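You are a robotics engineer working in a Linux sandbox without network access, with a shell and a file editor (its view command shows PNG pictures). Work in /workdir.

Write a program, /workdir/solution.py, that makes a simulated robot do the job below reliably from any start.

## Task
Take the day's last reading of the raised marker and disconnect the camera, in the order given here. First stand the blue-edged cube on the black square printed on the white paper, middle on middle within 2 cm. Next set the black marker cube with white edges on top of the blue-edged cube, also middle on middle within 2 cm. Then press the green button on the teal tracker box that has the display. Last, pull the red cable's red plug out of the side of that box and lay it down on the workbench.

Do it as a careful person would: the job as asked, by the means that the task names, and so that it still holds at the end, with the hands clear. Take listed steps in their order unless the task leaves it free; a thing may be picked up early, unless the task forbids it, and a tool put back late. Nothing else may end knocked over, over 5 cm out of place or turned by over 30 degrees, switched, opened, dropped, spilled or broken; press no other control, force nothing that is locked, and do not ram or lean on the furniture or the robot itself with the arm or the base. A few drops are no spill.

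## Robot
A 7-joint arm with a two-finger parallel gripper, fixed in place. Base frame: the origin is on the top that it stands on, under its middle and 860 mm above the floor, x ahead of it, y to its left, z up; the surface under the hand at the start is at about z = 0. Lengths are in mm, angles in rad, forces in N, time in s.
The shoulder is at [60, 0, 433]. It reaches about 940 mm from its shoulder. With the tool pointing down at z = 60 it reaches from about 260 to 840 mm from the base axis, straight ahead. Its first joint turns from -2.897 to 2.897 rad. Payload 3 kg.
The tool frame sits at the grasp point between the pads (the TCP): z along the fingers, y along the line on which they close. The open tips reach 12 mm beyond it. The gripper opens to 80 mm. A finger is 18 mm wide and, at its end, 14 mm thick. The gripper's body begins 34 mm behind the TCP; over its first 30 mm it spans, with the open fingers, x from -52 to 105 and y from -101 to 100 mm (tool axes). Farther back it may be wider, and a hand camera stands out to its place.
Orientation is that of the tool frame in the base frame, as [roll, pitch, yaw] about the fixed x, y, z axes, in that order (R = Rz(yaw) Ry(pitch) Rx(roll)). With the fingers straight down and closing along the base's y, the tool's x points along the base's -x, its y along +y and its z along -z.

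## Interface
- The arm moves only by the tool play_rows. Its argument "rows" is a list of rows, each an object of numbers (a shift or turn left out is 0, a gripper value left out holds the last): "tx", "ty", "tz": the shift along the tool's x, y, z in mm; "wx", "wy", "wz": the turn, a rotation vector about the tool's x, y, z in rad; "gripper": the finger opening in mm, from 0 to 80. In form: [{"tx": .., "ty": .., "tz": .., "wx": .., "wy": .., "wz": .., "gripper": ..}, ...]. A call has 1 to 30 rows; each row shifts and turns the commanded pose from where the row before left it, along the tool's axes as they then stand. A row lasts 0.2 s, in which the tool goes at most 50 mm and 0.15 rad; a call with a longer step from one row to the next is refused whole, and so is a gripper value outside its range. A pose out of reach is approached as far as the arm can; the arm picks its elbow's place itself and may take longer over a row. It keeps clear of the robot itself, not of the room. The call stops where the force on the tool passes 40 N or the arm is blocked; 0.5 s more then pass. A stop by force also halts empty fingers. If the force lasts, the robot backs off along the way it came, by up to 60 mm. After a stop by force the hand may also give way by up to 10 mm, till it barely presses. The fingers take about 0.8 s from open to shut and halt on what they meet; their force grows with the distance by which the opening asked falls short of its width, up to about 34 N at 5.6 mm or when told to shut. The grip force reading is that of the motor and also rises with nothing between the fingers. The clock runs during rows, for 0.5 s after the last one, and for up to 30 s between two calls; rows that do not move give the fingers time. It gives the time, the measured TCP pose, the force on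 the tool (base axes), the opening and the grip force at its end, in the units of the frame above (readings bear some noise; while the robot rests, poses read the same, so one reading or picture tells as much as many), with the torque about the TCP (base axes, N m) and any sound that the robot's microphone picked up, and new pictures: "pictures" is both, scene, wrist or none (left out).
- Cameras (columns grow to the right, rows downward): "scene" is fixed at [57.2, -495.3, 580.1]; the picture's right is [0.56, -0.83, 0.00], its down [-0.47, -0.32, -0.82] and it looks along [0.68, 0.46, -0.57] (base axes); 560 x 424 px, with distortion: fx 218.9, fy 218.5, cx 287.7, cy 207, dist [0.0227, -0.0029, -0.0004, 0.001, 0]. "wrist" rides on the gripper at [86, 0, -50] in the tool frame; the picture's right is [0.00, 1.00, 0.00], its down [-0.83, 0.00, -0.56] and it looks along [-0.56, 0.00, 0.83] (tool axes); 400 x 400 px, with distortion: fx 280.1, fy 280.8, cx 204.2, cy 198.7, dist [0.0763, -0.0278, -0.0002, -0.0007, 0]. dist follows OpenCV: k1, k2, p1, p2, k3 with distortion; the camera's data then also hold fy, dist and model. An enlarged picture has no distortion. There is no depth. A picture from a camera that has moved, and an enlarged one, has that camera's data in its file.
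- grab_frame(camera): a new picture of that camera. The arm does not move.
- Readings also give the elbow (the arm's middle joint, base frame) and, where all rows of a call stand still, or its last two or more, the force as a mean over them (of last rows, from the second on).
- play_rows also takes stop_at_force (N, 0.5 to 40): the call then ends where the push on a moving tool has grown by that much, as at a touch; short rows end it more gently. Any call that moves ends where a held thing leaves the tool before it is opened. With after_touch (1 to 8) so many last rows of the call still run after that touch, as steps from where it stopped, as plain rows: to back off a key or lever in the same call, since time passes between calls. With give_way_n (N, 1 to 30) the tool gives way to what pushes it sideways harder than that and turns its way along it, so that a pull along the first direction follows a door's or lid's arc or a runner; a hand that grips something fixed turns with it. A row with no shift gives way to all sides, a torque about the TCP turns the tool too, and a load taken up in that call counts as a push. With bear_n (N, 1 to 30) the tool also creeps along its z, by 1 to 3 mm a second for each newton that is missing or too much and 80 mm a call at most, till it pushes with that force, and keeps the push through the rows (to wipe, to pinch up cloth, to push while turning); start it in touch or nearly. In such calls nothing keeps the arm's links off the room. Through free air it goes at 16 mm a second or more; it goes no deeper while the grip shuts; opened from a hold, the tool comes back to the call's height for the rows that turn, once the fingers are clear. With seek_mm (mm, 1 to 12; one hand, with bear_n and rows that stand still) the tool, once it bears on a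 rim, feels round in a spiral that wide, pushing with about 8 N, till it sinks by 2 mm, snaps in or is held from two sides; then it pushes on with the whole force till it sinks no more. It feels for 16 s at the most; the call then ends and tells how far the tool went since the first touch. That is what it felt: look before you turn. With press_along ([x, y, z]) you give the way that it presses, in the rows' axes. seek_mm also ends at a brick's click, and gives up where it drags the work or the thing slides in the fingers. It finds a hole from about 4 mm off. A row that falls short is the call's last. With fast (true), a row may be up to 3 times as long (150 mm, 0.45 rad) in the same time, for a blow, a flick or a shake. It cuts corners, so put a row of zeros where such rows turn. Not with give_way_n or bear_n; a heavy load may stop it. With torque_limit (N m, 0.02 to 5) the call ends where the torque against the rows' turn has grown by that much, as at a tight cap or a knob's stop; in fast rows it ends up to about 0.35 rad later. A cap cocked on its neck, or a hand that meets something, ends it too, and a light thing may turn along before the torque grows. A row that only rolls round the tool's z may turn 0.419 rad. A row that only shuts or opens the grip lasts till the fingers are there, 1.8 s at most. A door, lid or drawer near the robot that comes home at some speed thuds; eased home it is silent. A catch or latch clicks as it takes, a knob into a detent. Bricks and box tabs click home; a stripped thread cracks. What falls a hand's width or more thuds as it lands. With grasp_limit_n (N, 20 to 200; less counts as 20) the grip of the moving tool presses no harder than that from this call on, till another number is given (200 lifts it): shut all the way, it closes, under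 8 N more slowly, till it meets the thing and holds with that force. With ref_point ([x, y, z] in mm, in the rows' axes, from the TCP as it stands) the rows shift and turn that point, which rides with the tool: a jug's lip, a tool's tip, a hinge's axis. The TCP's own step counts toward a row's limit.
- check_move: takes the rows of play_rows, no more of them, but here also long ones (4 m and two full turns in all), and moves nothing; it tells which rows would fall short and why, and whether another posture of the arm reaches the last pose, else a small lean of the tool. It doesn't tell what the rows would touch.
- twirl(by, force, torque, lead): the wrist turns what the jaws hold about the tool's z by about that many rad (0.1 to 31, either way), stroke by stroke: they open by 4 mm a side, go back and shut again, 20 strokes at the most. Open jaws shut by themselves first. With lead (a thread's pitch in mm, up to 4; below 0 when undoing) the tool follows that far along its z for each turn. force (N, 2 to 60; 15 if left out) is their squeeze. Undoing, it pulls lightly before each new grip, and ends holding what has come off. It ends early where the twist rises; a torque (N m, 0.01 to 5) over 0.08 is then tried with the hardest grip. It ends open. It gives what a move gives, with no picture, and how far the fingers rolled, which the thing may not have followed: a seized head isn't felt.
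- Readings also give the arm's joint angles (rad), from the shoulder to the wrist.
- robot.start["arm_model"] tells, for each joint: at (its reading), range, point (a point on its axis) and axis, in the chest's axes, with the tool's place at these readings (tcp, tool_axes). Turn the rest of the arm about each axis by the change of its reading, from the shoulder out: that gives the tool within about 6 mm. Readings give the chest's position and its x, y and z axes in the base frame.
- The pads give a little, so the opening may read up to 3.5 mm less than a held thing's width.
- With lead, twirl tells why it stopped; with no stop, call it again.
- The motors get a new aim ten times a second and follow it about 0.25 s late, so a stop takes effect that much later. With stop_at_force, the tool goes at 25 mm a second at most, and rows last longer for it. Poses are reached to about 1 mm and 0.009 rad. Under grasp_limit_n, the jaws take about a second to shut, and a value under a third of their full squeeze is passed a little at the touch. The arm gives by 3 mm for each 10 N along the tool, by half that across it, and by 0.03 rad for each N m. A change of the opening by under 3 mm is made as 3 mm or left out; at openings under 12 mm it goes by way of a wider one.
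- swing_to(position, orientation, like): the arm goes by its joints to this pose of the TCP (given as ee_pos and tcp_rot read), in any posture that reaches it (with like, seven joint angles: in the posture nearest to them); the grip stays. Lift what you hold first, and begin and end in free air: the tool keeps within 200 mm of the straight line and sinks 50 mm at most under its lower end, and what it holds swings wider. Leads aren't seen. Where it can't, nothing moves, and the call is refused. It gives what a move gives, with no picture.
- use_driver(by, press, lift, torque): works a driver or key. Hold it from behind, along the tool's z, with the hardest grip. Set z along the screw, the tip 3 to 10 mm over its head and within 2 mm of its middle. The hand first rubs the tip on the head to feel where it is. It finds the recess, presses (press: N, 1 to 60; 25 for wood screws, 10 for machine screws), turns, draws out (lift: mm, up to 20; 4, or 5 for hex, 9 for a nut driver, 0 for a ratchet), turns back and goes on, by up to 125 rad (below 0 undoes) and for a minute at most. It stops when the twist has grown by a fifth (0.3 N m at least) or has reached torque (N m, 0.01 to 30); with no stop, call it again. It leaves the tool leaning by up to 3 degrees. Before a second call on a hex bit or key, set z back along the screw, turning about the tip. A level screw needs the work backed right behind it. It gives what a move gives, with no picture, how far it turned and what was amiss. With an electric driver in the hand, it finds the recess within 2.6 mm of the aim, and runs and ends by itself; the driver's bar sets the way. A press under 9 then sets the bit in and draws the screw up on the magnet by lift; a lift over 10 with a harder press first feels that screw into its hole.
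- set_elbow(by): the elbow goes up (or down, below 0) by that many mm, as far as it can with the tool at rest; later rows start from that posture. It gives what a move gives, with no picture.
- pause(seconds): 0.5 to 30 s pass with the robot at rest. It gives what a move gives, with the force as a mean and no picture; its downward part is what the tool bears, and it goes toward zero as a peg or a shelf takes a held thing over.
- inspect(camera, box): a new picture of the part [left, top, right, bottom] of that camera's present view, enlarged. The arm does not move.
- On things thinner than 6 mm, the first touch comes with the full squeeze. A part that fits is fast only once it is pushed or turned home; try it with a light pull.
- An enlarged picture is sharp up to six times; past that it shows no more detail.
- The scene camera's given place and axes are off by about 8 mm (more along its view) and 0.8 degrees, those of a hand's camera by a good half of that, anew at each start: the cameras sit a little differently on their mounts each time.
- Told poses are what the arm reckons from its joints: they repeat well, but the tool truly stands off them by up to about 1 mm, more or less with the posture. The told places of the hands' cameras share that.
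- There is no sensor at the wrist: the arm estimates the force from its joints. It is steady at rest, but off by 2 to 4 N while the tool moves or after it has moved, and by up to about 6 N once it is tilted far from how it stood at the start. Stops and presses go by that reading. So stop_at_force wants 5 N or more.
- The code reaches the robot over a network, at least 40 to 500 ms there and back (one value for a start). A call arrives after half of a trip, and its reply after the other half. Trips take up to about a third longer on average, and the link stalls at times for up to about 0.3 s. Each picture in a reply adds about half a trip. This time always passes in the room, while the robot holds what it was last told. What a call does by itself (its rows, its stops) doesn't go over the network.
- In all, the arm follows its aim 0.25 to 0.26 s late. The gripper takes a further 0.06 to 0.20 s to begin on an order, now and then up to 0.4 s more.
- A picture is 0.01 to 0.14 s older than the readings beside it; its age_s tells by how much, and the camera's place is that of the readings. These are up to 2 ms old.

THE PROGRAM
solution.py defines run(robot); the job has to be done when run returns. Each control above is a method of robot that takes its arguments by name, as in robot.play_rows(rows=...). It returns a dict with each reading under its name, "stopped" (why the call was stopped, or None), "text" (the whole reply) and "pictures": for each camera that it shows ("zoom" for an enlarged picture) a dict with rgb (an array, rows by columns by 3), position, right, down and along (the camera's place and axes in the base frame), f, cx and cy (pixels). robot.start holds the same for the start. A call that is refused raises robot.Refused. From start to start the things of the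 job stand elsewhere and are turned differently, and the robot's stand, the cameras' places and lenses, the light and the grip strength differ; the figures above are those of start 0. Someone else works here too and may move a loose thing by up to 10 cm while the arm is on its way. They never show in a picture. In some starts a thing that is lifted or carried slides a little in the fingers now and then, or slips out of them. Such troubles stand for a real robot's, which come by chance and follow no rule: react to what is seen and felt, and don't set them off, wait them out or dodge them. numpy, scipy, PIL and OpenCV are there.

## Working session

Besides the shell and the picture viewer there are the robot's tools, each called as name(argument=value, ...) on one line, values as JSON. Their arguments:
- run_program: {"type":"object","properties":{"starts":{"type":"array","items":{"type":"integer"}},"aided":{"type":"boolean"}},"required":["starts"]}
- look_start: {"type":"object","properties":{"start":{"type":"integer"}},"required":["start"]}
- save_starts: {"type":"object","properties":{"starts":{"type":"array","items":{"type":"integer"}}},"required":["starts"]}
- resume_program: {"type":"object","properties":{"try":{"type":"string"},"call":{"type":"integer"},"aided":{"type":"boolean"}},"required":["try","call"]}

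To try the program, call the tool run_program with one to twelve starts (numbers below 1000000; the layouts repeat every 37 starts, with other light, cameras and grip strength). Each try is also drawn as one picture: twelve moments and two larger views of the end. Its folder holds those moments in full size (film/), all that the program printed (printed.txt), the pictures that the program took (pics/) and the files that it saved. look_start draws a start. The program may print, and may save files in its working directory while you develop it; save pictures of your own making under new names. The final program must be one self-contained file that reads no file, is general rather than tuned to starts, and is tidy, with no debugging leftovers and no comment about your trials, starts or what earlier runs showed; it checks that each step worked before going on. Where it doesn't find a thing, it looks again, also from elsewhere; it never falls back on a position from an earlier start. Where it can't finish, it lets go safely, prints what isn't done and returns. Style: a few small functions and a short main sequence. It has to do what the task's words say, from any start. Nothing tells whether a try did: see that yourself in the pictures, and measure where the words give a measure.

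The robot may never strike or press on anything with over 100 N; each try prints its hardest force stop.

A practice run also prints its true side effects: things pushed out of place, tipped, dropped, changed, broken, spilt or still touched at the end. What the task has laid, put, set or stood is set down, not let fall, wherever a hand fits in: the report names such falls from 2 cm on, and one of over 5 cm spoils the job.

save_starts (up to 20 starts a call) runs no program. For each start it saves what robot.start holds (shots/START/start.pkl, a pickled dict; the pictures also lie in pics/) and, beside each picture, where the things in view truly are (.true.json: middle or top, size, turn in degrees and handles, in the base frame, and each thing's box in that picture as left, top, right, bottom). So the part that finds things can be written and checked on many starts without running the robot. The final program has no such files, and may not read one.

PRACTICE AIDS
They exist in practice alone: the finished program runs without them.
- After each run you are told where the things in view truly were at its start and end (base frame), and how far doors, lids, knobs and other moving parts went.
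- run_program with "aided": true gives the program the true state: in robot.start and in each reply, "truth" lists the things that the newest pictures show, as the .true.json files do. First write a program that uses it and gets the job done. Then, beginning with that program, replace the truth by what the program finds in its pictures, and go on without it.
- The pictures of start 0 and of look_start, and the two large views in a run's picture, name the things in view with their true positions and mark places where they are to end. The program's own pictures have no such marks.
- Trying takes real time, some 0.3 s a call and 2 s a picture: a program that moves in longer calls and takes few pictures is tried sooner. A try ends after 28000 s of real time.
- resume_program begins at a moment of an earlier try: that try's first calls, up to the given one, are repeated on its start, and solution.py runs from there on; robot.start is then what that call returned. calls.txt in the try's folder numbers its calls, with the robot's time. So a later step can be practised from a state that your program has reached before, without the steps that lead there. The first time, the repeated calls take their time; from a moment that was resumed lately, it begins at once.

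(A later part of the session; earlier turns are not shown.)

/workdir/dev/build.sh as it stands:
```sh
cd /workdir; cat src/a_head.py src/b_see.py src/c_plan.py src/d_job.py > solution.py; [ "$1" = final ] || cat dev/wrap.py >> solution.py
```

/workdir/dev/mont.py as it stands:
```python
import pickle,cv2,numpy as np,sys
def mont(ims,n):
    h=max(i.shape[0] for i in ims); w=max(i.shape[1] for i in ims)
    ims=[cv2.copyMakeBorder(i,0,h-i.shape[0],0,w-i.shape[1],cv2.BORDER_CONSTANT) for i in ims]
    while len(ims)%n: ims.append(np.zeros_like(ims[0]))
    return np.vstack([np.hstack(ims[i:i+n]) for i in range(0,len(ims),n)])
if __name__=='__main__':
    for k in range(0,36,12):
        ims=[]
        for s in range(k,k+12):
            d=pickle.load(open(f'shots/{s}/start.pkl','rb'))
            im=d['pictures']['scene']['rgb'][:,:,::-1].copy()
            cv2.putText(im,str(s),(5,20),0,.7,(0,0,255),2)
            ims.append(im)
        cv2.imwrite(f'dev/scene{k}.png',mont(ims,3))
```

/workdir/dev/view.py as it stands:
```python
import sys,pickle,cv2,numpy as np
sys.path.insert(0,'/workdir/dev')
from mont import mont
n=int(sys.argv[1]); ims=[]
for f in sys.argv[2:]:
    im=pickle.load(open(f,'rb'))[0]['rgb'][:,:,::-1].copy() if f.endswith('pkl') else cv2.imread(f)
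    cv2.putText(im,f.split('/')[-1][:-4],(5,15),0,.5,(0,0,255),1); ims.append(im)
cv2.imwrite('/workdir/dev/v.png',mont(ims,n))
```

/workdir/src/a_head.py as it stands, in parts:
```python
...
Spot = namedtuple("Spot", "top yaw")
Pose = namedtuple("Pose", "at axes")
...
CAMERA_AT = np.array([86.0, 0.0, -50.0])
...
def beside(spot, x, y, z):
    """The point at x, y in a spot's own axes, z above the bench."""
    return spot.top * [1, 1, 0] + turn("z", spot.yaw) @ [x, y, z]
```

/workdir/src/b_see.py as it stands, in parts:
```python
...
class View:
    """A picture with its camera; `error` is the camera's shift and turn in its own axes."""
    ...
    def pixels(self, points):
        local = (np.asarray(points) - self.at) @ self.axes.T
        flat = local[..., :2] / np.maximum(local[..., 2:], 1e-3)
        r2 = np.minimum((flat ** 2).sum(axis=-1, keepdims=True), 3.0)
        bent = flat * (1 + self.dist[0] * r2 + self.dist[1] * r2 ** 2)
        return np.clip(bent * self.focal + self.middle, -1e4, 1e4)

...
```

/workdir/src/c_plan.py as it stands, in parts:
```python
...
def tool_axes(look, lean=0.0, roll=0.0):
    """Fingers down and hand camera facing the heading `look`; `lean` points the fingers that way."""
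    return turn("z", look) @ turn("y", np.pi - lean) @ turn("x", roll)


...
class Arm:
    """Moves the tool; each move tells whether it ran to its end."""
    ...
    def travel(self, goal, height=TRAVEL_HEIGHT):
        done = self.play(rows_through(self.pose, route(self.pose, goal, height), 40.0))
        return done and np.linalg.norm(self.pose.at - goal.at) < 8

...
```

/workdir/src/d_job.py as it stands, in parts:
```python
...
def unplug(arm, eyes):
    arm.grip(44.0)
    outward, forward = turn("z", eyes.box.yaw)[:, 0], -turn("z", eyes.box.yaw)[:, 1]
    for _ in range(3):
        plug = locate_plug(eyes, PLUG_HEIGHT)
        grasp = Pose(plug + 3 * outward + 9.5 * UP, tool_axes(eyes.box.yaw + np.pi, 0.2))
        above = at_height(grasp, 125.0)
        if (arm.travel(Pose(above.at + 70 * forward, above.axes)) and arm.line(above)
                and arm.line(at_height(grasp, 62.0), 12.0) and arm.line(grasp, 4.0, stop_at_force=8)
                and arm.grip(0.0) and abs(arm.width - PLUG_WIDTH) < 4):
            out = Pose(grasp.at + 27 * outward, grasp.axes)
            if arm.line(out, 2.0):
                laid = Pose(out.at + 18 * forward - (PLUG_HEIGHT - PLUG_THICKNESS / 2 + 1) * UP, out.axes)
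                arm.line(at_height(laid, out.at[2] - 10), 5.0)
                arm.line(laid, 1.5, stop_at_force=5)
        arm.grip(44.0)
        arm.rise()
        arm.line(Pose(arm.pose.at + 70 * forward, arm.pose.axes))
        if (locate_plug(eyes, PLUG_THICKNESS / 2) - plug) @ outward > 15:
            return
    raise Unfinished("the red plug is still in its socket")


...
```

```bash
cd /workdir && cut -c1-210 runs/013_start5/log.txt | grep -v "grab_frame\|inspect\|find_tag" | sed -n 8,90p; ls runs/013_start5/pics | tail -12 | tr '\n' ' '
```

```text
      camera_error [ 2.5697e+00 -2.2616e+00  2.1525e+00  2.5000e-03 -6.0000e-04 -1.0000e-04] 0.16
31 t 32.1 grip<pick<move<stack_cubes 1 [255.1, 601.2, 195.3] look 2.62 tilt 0.20 w 80.0 F [1.7, -0.9, -1.3] q [0.85, 0.67, 0.49, 1.82, -0.66, 0.87, -0.9]  
33 t 36.5 travel<aim_at<locate<pick<move<stack_cubes 16 [263.1, 599.9, 234.4] look 1.31 tilt 0.20 w 80.0 F [1.3, 0.5, -0.7] q [0.93, 0.63, 0.37, 1.69, -0.26, 1.07, 0.1]  
34 t 37.5 aim_at<locate<pick<move<stack_cubes 1 [262.7, 600.0, 234.2] look 1.31 tilt 0.20 w 80.0 F [1.1, 0.4, -0.7] q [0.93, 0.63, 0.37, 1.69, -0.26, 1.07, 0.1]  
38 t 42.0 travel<pick<move<stack_cubes 10 [261.6, 595.4, 94.9] look 1.37 tilt 0.36 w 80.0 F [1.0, 0.3, -0.9] q [1.0, 0.97, 0.31, 1.48, -0.34, 1.11, 0.07]  
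41 t 46.4 line<pick<move<stack_cubes 13 [262.9, 593.2, 30.0] look 1.37 tilt 0.36 w 80.0 F [1.0, 0.0, -0.6] q [1.03, 1.11, 0.28, 1.4, -0.36, 1.04, 0.07]  
      find_held (array([-4.9,  0.1,  9.5]), array([ 0.35,  0.  , -0.94]))
43 t 48.8 grip<pick<move<stack_cubes 1 [263.1, 593.3, 30.2] look 1.37 tilt 0.36 w 39.6 F [0.6, 0.4, -0.5] q [1.03, 1.11, 0.28, 1.4, -0.36, 1.04, 0.07]  
45 t 54.1 travel<carry<carry_to<move<stack_cubes 21 [290.3, 152.2, 98.3] look 0.76 tilt 0.37 w 39.6 F [-0.2, 0.3, 0.7] q [0.46, 0.33, 0.09, 2.8, -0.28, 0.39, 0.08]  
      find_held (array([-4.6, -0. , 10.3]), array([ 0.35,  0.01, -0.94]))
49 t 59.9 line<bring_down<move<stack_cubes 17 [241.8, 106.5, 46.9] look 0.76 tilt 0.35 w 39.6 F [0.8, 0.3, -0.5] q [0.58, 0.54, -0.11, 2.89, -0.43, 0.07, 0.15]  
      find_held (array([-4.7, -0.1,  9.5]), array([ 0.35,  0.01, -0.94]))
51 t 61.8 line<bring_down<move<stack_cubes 3 [241.0, 106.2, 36.0] look 0.76 tilt 0.36 w 39.6 F [-0.2, 1.0, -0.4] q [0.6, 0.59, -0.12, 2.86, -0.42, 0.05, 0.16]  
52 t 63.7 line<let_go<move<stack_cubes 11 [240.4, 105.9, 30.3] look 0.76 tilt 0.36 w 39.6 F [-0.4, 0.2, -0.4] q [0.61, 0.62, -0.12, 2.85, -0.42, 0.04, 0.16]  stopped in row 5: the force on the tool changed by a
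53 t 64.9 grip<let_go<move<stack_cubes 1 [240.4, 105.9, 30.3] look 0.76 tilt 0.36 w 63.6 F [-0.2, 0.4, 0.1] q [0.61, 0.62, -0.12, 2.85, -0.42, 0.04, 0.16]  
54 t 66.5 line<rise<let_go<move<stack_cubes 4 [240.4, 105.8, 124.7] look 0.76 tilt 0.36 w 63.6 F [0.8, -0.1, -0.5] q [0.42, 0.14, 0.08, 3.02, -0.28, 0.35, 0.02]  
56 t 70.9 travel<aim_at<locate<move<stack_cubes 16 [275.7, 125.7, 229.6] look 0.51 tilt 0.40 w 63.6 F [-0.1, 0.1, -0.4] q [0.4, -0.26, 0.14, 2.92, 0.05, 0.86, -0.02]  
57 t 71.9 aim_at<locate<move<stack_cubes 1 [275.7, 125.6, 229.5] look 0.52 tilt 0.40 w 63.6 F [-0.1, 0.2, -0.4] q [0.4, -0.26, 0.14, 2.92, 0.05, 0.87, -0.02]  
60 t 74.1 grip<pick<move<stack_cubes 1 [275.7, 125.6, 229.5] look 0.52 tilt 0.40 w 79.6 F [-0.3, -0.2, 0.1] q [0.4, -0.25, 0.14, 2.92, 0.05, 0.87, -0.03]  
62 t 79.1 travel<aim_at<locate<pick<move<stack_cubes 19 [46.4, 469.5, 244.0] look 1.57 tilt 0.20 w 79.6 F [-0.1, 0.3, -0.6] q [0.94, 0.22, 0.65, 2.35, -0.18, 0.83, 0.16]  
63 t 80.2 aim_at<locate<pick<move<stack_cubes 1 [46.8, 469.3, 244.3] look 1.57 tilt 0.20 w 79.6 F [0.2, 0.2, -0.9] q [0.94, 0.22, 0.65, 2.35, -0.18, 0.83, 0.16]  
67 t 84.5 travel<pick<move<stack_cubes 10 [35.8, 461.2, 105.1] look 2.04 tilt 0.48 w 79.6 F [1.0, 1.7, -0.3] q [1.15, 0.68, 0.5, 2.12, -0.6, 0.98, 0.07]  
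70 t 89.2 line<pick<move<stack_cubes 14 [36.3, 460.5, 37.5] look 2.05 tilt 0.48 w 79.6 F [1.9, 0.8, -1.0] q [1.21, 0.85, 0.42, 2.04, -0.69, 0.91, 0.12]  
      find_held (array([-6.6, -0. , 11.8]), array([ 0.47, -0.  , -0.88]))
72 t 91.6 grip<pick<move<stack_cubes 1 [36.2, 460.3, 37.1] look 2.06 tilt 0.49 w 49.8 F [1.2, 0.2, -1.2] q [1.22, 0.85, 0.42, 2.03, -0.69, 0.92, 0.12]  
74 t 96.7 travel<carry<carry_to<move<stack_cubes 20 [282.9, 151.4, 135.3] look 0.81 tilt 0.48 w 49.8 F [1.2, 1.2, -1.0] q [0.41, 0.21, 0.19, 2.78, -0.22, 0.64, 0.0]  
      find_held (array([-7. ,  0.2, 11.7]), array([ 0.46, -0.  , -0.89]))
78 t 102.0 line<bring_down<move<stack_cubes 15 [242.0, 108.5, 95.4] look 0.81 tilt 0.48 w 49.8 F [1.1, 1.8, -0.6] q [0.43, 0.31, 0.08, 2.9, -0.4, 0.42, 0.1]  
      find_held (array([-6.5, -0. , 11.4]), array([ 0.47, -0.  , -0.88]))
80 t 103.9 line<bring_down<move<stack_cubes 3 [243.1, 108.6, 84.6] look 0.81 tilt 0.49 w 49.8 F [-0.9, 0.7, -0.1] q [0.45, 0.37, 0.05, 2.87, -0.42, 0.4, 0.13]  
81 t 105.8 line<let_go<move<stack_cubes 30 [242.9, 108.2, 77.0] look 0.81 tilt 0.49 w 49.8 F [0.1, 0.0, 0.1] q [0.46, 0.4, 0.04, 2.86, -0.44, 0.38, 0.14]  stopped in row 6: the force on the tool changed by as m
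82 t 107.0 grip<let_go<move<stack_cubes 1 [243.0, 108.2, 76.9] look 0.81 tilt 0.49 w 73.8 F [0.6, 0.0, 0.9] q [0.47, 0.4, 0.04, 2.86, -0.44, 0.38, 0.14]  
83 t 108.3 line<rise<let_go<move<stack_cubes 2 [242.7, 108.8, 125.5] look 0.81 tilt 0.48 w 73.8 F [0.2, 0.9, -0.7] q [0.4, 0.17, 0.15, 2.94, -0.3, 0.52, 0.03]  
85 t 112.2 travel<aim_at<locate<move<stack_cubes 14 [277.5, 129.1, 238.9] look 0.52 tilt 0.40 w 73.8 F [2.0, 0.3, 0.6] q [0.37, -0.28, 0.18, 2.91, 0.07, 0.91, -0.04]  
86 t 113.2 aim_at<locate<move<stack_cubes 1 [277.7, 129.2, 239.0] look 0.52 tilt 0.40 w 73.8 F [1.4, 0.2, 0.7] q [0.37, -0.28, 0.18, 2.91, 0.07, 0.91, -0.04]  
90 t 118.8 travel<aim_at<locate<press_button 17 [705.6, 468.5, 256.0] look 0.52 tilt 0.20 w 73.8 F [0.7, -1.5, -0.7] q [0.53, 0.9, 0.15, 1.2, -0.18, 0.85, 0.2]  
91 t 119.8 aim_at<locate<press_button 1 [704.9, 467.9, 256.0] look 0.52 tilt 0.20 w 73.8 F [0.8, -1.7, -1.5] q [0.53, 0.9, 0.15, 1.21, -0.18, 0.84, 0.2]  
      find_box [760.2 498.   77. ] -134.9
      find_box [760.  498.3  77. ] -134.7
94 t 122.7 grip<press_button 1 [704.9, 467.9, 255.9] look 0.52 tilt 0.20 w 0.0 F [0.9, -1.8, -1.5] q [0.53, 0.9, 0.15, 1.21, -0.18, 0.84, 0.2]  
96 t 125.9 travel<press_button 9 [763.1, 489.9, 130.1] look 0.42 tilt 0.63 w 0.0 F [0.7, -0.2, -1.6] q [0.72, 1.3, -0.18, 0.97, -0.38, 0.35, 0.57]  
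97 t 127.5 line<press_button 4 [762.7, 490.0, 103.8] look 0.41 tilt 0.63 w 0.0 F [1.5, -0.1, -0.4] q [0.71, 1.38, -0.19, 0.88, -0.37, 0.36, 0.58]  
98 t 131.7 press_button 14 [762.9, 489.6, 111.4] look 0.41 tilt 0.63 w 0.0 F [2.5, -0.5, -1.7] q [0.72, 1.35, -0.19, 0.92, -0.37, 0.35, 0.58] click  a touch in row 11; it went on from row 12
99 t 132.8 line<rise<press_button 1 [763.2, 489.1, 124.8] look 0.41 tilt 0.63 w 0.0 F [1.6, -1.7, -2.1] q [0.72, 1.31, -0.19, 0.96, -0.37, 0.35, 0.58]  
100 t 134.2 grip<unplug 1 [763.3, 488.9, 124.5] look 0.41 tilt 0.63 w 44.2 F [1.5, -1.8, -2.2] q [0.72, 1.31, -0.19, 0.96, -0.37, 0.35, 0.58]  
102 t 139.0 travel<aim_at<locate_plug<unplug 18 [661.5, 415.4, 212.0] look -0.52 tilt 0.00 w 44.2 F [-0.9, 0.0, 0.0] q [0.67, 0.83, -0.09, 1.4, 0.08, 0.92, 1.09]  
103 t 140.0 aim_at<locate_plug<unplug 1 [661.9, 415.3, 212.7] look -0.52 tilt 0.00 w 44.2 F [0.0, -0.3, 0.0] q [0.67, 0.83, -0.09, 1.4, 0.08, 0.92, 1.09]  
      find_plug [710.5 406.9  30. ]
106 t 145.3 travel<unplug 17 [658.9, 454.3, 124.2] look 0.79 tilt 0.20 w 44.2 F [0.5, -0.1, -0.9] q [0.5, 0.99, 0.17, 1.44, -0.2, 0.54, -0.05]  
107 t 146.8 line<unplug 3 [708.7, 404.5, 125.6] look 0.79 tilt 0.20 w 44.2 F [0.4, 0.0, -0.2] q [0.4, 1.03, 0.19, 1.35, -0.18, 0.58, -0.16]  
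108 t 148.8 line<unplug 6 [708.6, 404.7, 61.8] look 0.79 tilt 0.20 w 44.2 F [1.1, -1.6, 0.0] q [0.42, 1.18, 0.17, 1.25, -0.19, 0.53, -0.16]  
109 t 150.8 line<unplug 6 [708.1, 404.5, 39.3] look 0.78 tilt 0.20 w 44.2 F [0.0, -0.9, -1.2] q [0.43, 1.23, 0.17, 1.21, -0.19, 0.52, -0.16]  
110 t 152.2 grip<unplug 1 [707.9, 404.5, 39.2] look 0.78 tilt 0.20 w 19.3 F [-0.6, -0.5, -1.0] q [0.43, 1.23, 0.17, 1.21, -0.19, 0.52, -0.16]  
111 t 155.8 line<unplug 14 [690.8, 386.2, 39.1] look 0.79 tilt 0.20 w 19.3 F [1.1, -0.4, -0.9] q [0.4, 1.16, 0.17, 1.37, -0.2, 0.43, -0.17] pop 
112 t 157.6 line<unplug 5 [675.8, 398.4, 29.9] look 0.79 tilt 0.19 w 19.3 F [1.1, -1.3, -0.4] q [0.44, 1.16, 0.15, 1.38, -0.2, 0.42, -0.13]  
113 t 160.4 line<unplug 10 [676.8, 398.7, 16.8] look 0.79 tilt 0.20 w 19.3 F [2.0, -1.3, 1.8] q [0.44, 1.2, 0.15, 1.35, -0.2, 0.42, -0.13]  
114 t 161.9 grip<unplug 1 [677.1, 398.1, 15.7] look 0.79 tilt 0.20 w 44.2 F [0.9, -1.0, -0.5] q [0.44, 1.2, 0.16, 1.35, -0.2, 0.4, -0.14]  
115 t 163.7 line<rise<unplug 5 [676.2, 398.0, 124.7] look 0.79 tilt 0.20 w 44.2 F [0.4, -1.7, -1.0] q [0.4, 0.94, 0.18, 1.54, -0.18, 0.49, -0.13]  
116 t 165.1 line<unplug 3 [627.5, 446.7, 124.8] look 0.79 tilt 0.20 w 44.2 F [2.7, -1.5, -1.5] q [0.52, 0.9, 0.16, 1.6, -0.2, 0.45, -0.01]  
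118 t 169.9 travel<aim_at<locate_plug<unplug 18 [661.9, 415.2, 188.1] look -0.52 tilt 0.01 w 44.2 F [0.9, -0.3, -0.5] q [0.68, 0.87, -0.1, 1.39, 0.09, 0.89, 1.08]  
119 t 170.9 aim_at<locate_plug<unplug 1 [662.1, 415.6, 188.8] look -0.52 tilt 0.01 w 44.2 F [0.9, -0.4, -0.3] q [0.68, 0.87, -0.1, 1.39, 0.09, 0.89, 1.08]  
      find_plug [681.5 398.9   7. ]
110_wrist.json 110_wrist.png 112_zoom.json 112_zoom.png 125_wrist.json 125_wrist.png 126_zoom.json 126_zoom.png 144_wrist.json 144_wrist.png 145_zoom.json 145_zoom.png 
```

View /workdir/runs/013_start5/film.png

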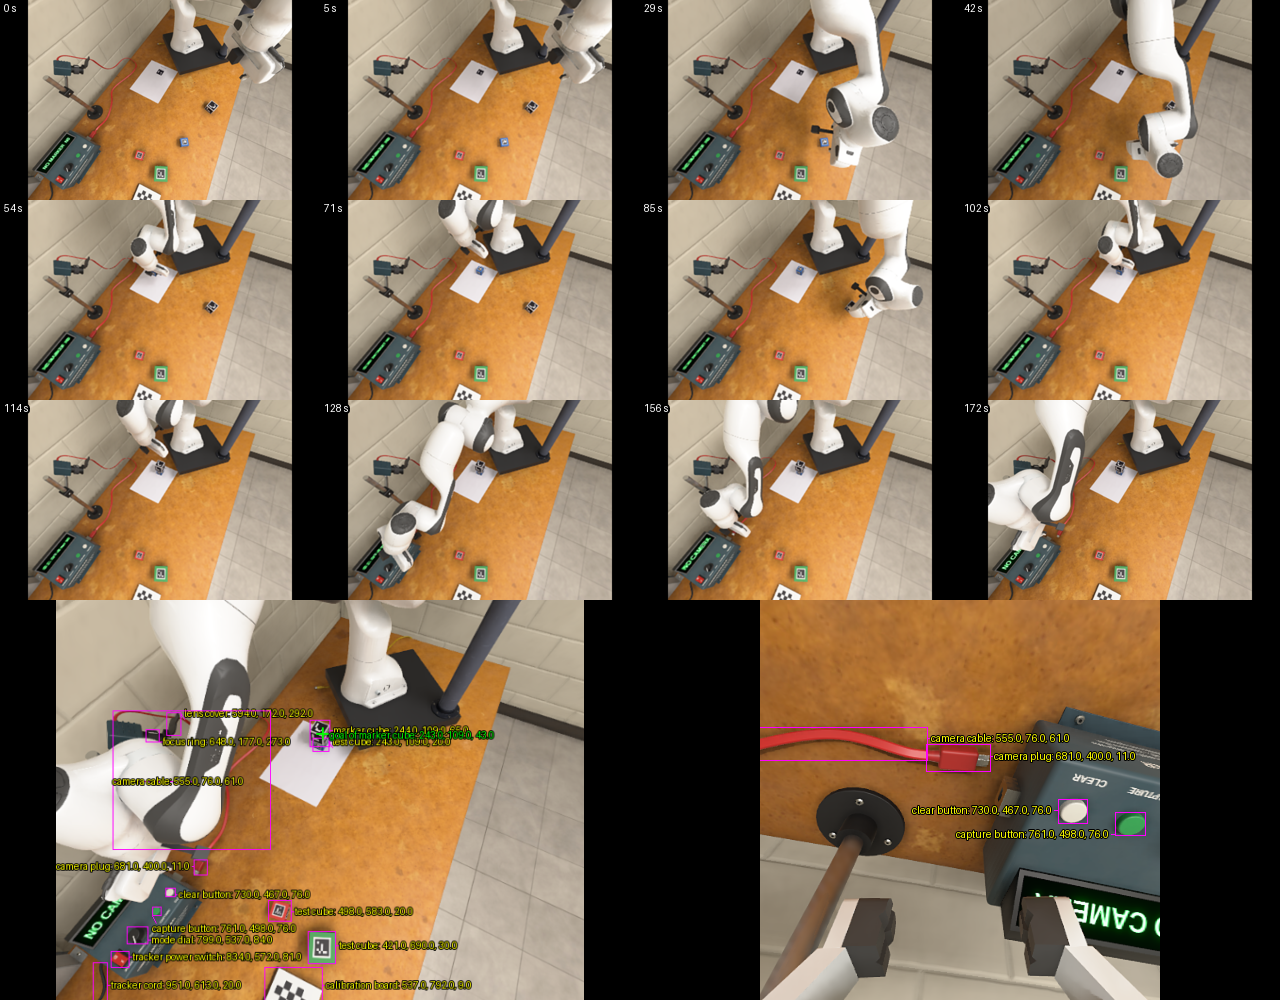

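```bash
cd /workdir && tail -3 runs/013_start5/calls.txt | cut -c1-200; cat src/a_head.py src/b_see.py src/c_plan.py > solution.py; cat >> solution.py <<'E'
def run(robot):
    arm=Arm(robot)
    r=robot.grab_frame(camera='wrist')
    print([t for t in r['truth'] if 'plug' in t['name']] if isinstance(r['truth'],list) else r['truth'])
    box=Spot(np.array([760.,498,77]),np.radians(-135))
    p=beside(box,126,12,8)
    axes=tool_axes(box.yaw+np.pi/2,0.55)
    pose=Pose(p-axes@(CAMERA_AT+170*np.array([-0.3,0,0.954])),axes)
    print(pose.at)
    arm.travel(pose,125)
    v=View(robot.grab_frame(camera='wrist')['pictures']['wrist'])
    u=v.pixels(p)
    robot.inspect(camera='wrist',box=[int(u[0]-80),int(max(u[1]-60,0)),int(u[0]+80),int(u[1]+60)])
E
python3 dev/view.py 3 runs/013_start5/pics/110_wrist.png runs/013_start5/pics/125_wrist.png runs/013_start5/pics/145_zoom.png
```

```text
119 170.9 s play_rows
120 171.2 s grab_frame
121 171.7 s inspect
```

resume_program(try="013_start5", call=121, aided=true)

```text
start 5: the program ran to its end; ended at 176 s after 4 calls; force stops 0; side effects: none; picture: runs/014_start5/film.png
truly, at the start (base frame, mm): test cube middle [264.0, 595.0, 20.0], turned 168.0 degrees; printed target top [242.0, 107.0, 0.0], turned -135.0 degrees; marker cube middle [37.0, 461.0, 25.0], turned -63.0 degrees; capture button middle [761.0, 498.0, 76.0], slid to -0.0 (shut 0.0, open 3.0); camera plug middle [711.0, 407.0, 30.0], turned -45.0 degrees
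truly, at the end (base frame, mm): test cube middle [243.0, 109.0, 20.0], turned 136.0 degrees; marker cube middle [244.0, 109.0, 65.0], turned -134.0 degrees; camera plug middle [681.0, 400.0, 11.0], turned -41.0 degrees; clear button middle [730.0, 467.0, 76.0], slid to -0.0 (shut 0.0, open 3.0); mode dial middle [799.0, 537.0, 84.0], turned to 0.0 degrees (shut 0.0, open 60.0); tracker power switch middle [834.0, 572.0, 81.0], turned to 7.0 degrees (shut -7.0, open 7.0); test cube middle [498.0, 583.0, 20.0], turned -123.0 degrees; focus ring middle [648.0, 177.0, 273.0], turned to 60.0 degrees (shut 0.0, open 120.0); lens cover middle [594.0, 172.0, 292.0], turned to 170.0 degrees (shut 0.0, open 170.0); tracker cord middle [951.0, 613.0, 20.0]; camera cable middle [555.0, 76.0, 61.0]; test cube middle [421.0, 690.0, 30.0], turned -110.0 degrees; calibration board middle [537.0, 792.0, 9.0], turned -131.0 degrees
truly, parts that move: capture button slides from 0 (shut) to 3 (open) mm: -0 at the start, -0 to -0 on the way, -0 at the end; lens cover turns from 0 (shut) to 170 (open) degrees: 170 at the start, 170 to 170 on the way, 170 at the end; focus ring turns from 0 (shut) to 120 (open) degrees: 60 at the start, 60 to 60 on the way, 60 at the end; clear button slides from 0 (shut) to 3 (open) mm: -0 at the start, -0 to -0 on the way, -0 at the end; mode dial turns from 0 (shut) to 60 (open) degrees: 0 at the start, 0 to 0 on the way, 0 at the end; tracker power switch turns from -7 (shut) to 7 (open) degrees: 7 at the start, 7 to 7 on the way, 7 at the end
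[{'name': 'camera plug', 'centre': [681.0, 400.0, 11.0], 'size': [20.0, 14.0, 55.0], 'yaw': -41.0, 'tilt': 80, 'foot_top_z': [-2.0, 23.0]}]
[659.02748859 420.78160256 121.9302539 ]
```

View /workdir/dev/v.png

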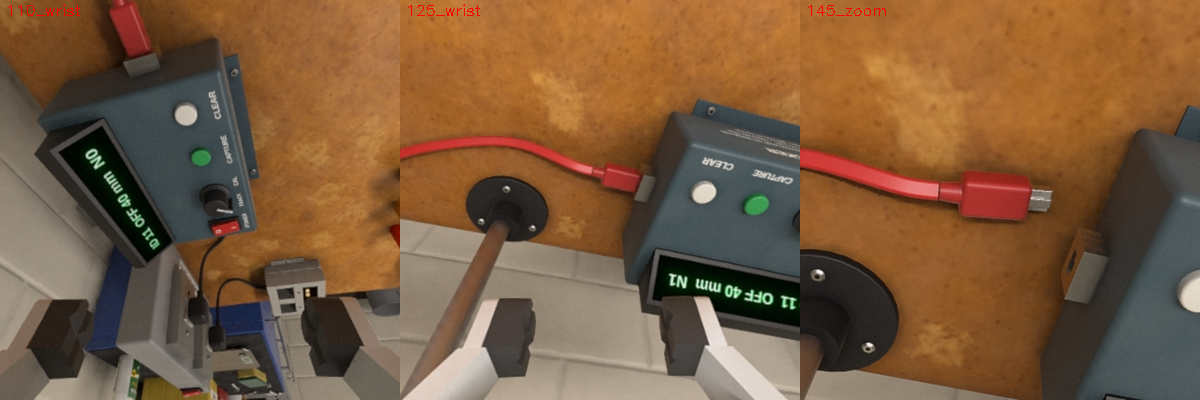

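```bash
cd /workdir && ls runs/014_start5/pics; python3 dev/view.py 2 $(ls runs/014_start5/pics/*.png | tail -2)
```

```text
146_zoom.json
146_zoom.png
147_wrist.json
147_wrist.png
150_wrist.json
150_wrist.png
151_zoom.json
151_zoom.png
```

View /workdir/dev/v.png

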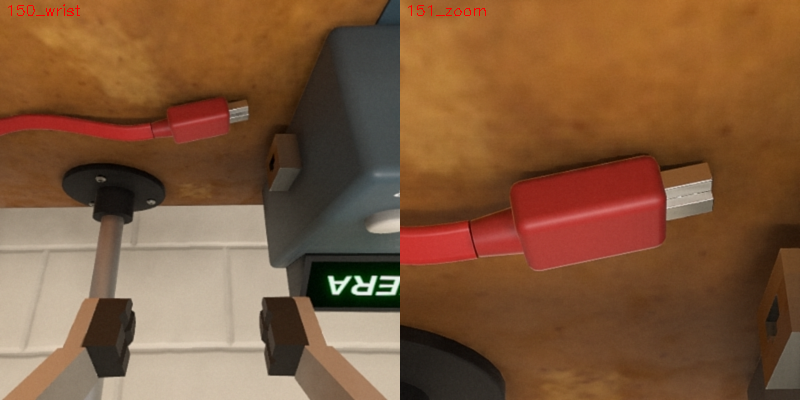

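```bash
cd /workdir && sed -i 's/laid = Pose(out.at + 18 \* forward - /laid = Pose(out.at + 6 * outward + 22 * forward - /' src/d_job.py && sh dev/build.sh
```

```text
(no output)
```

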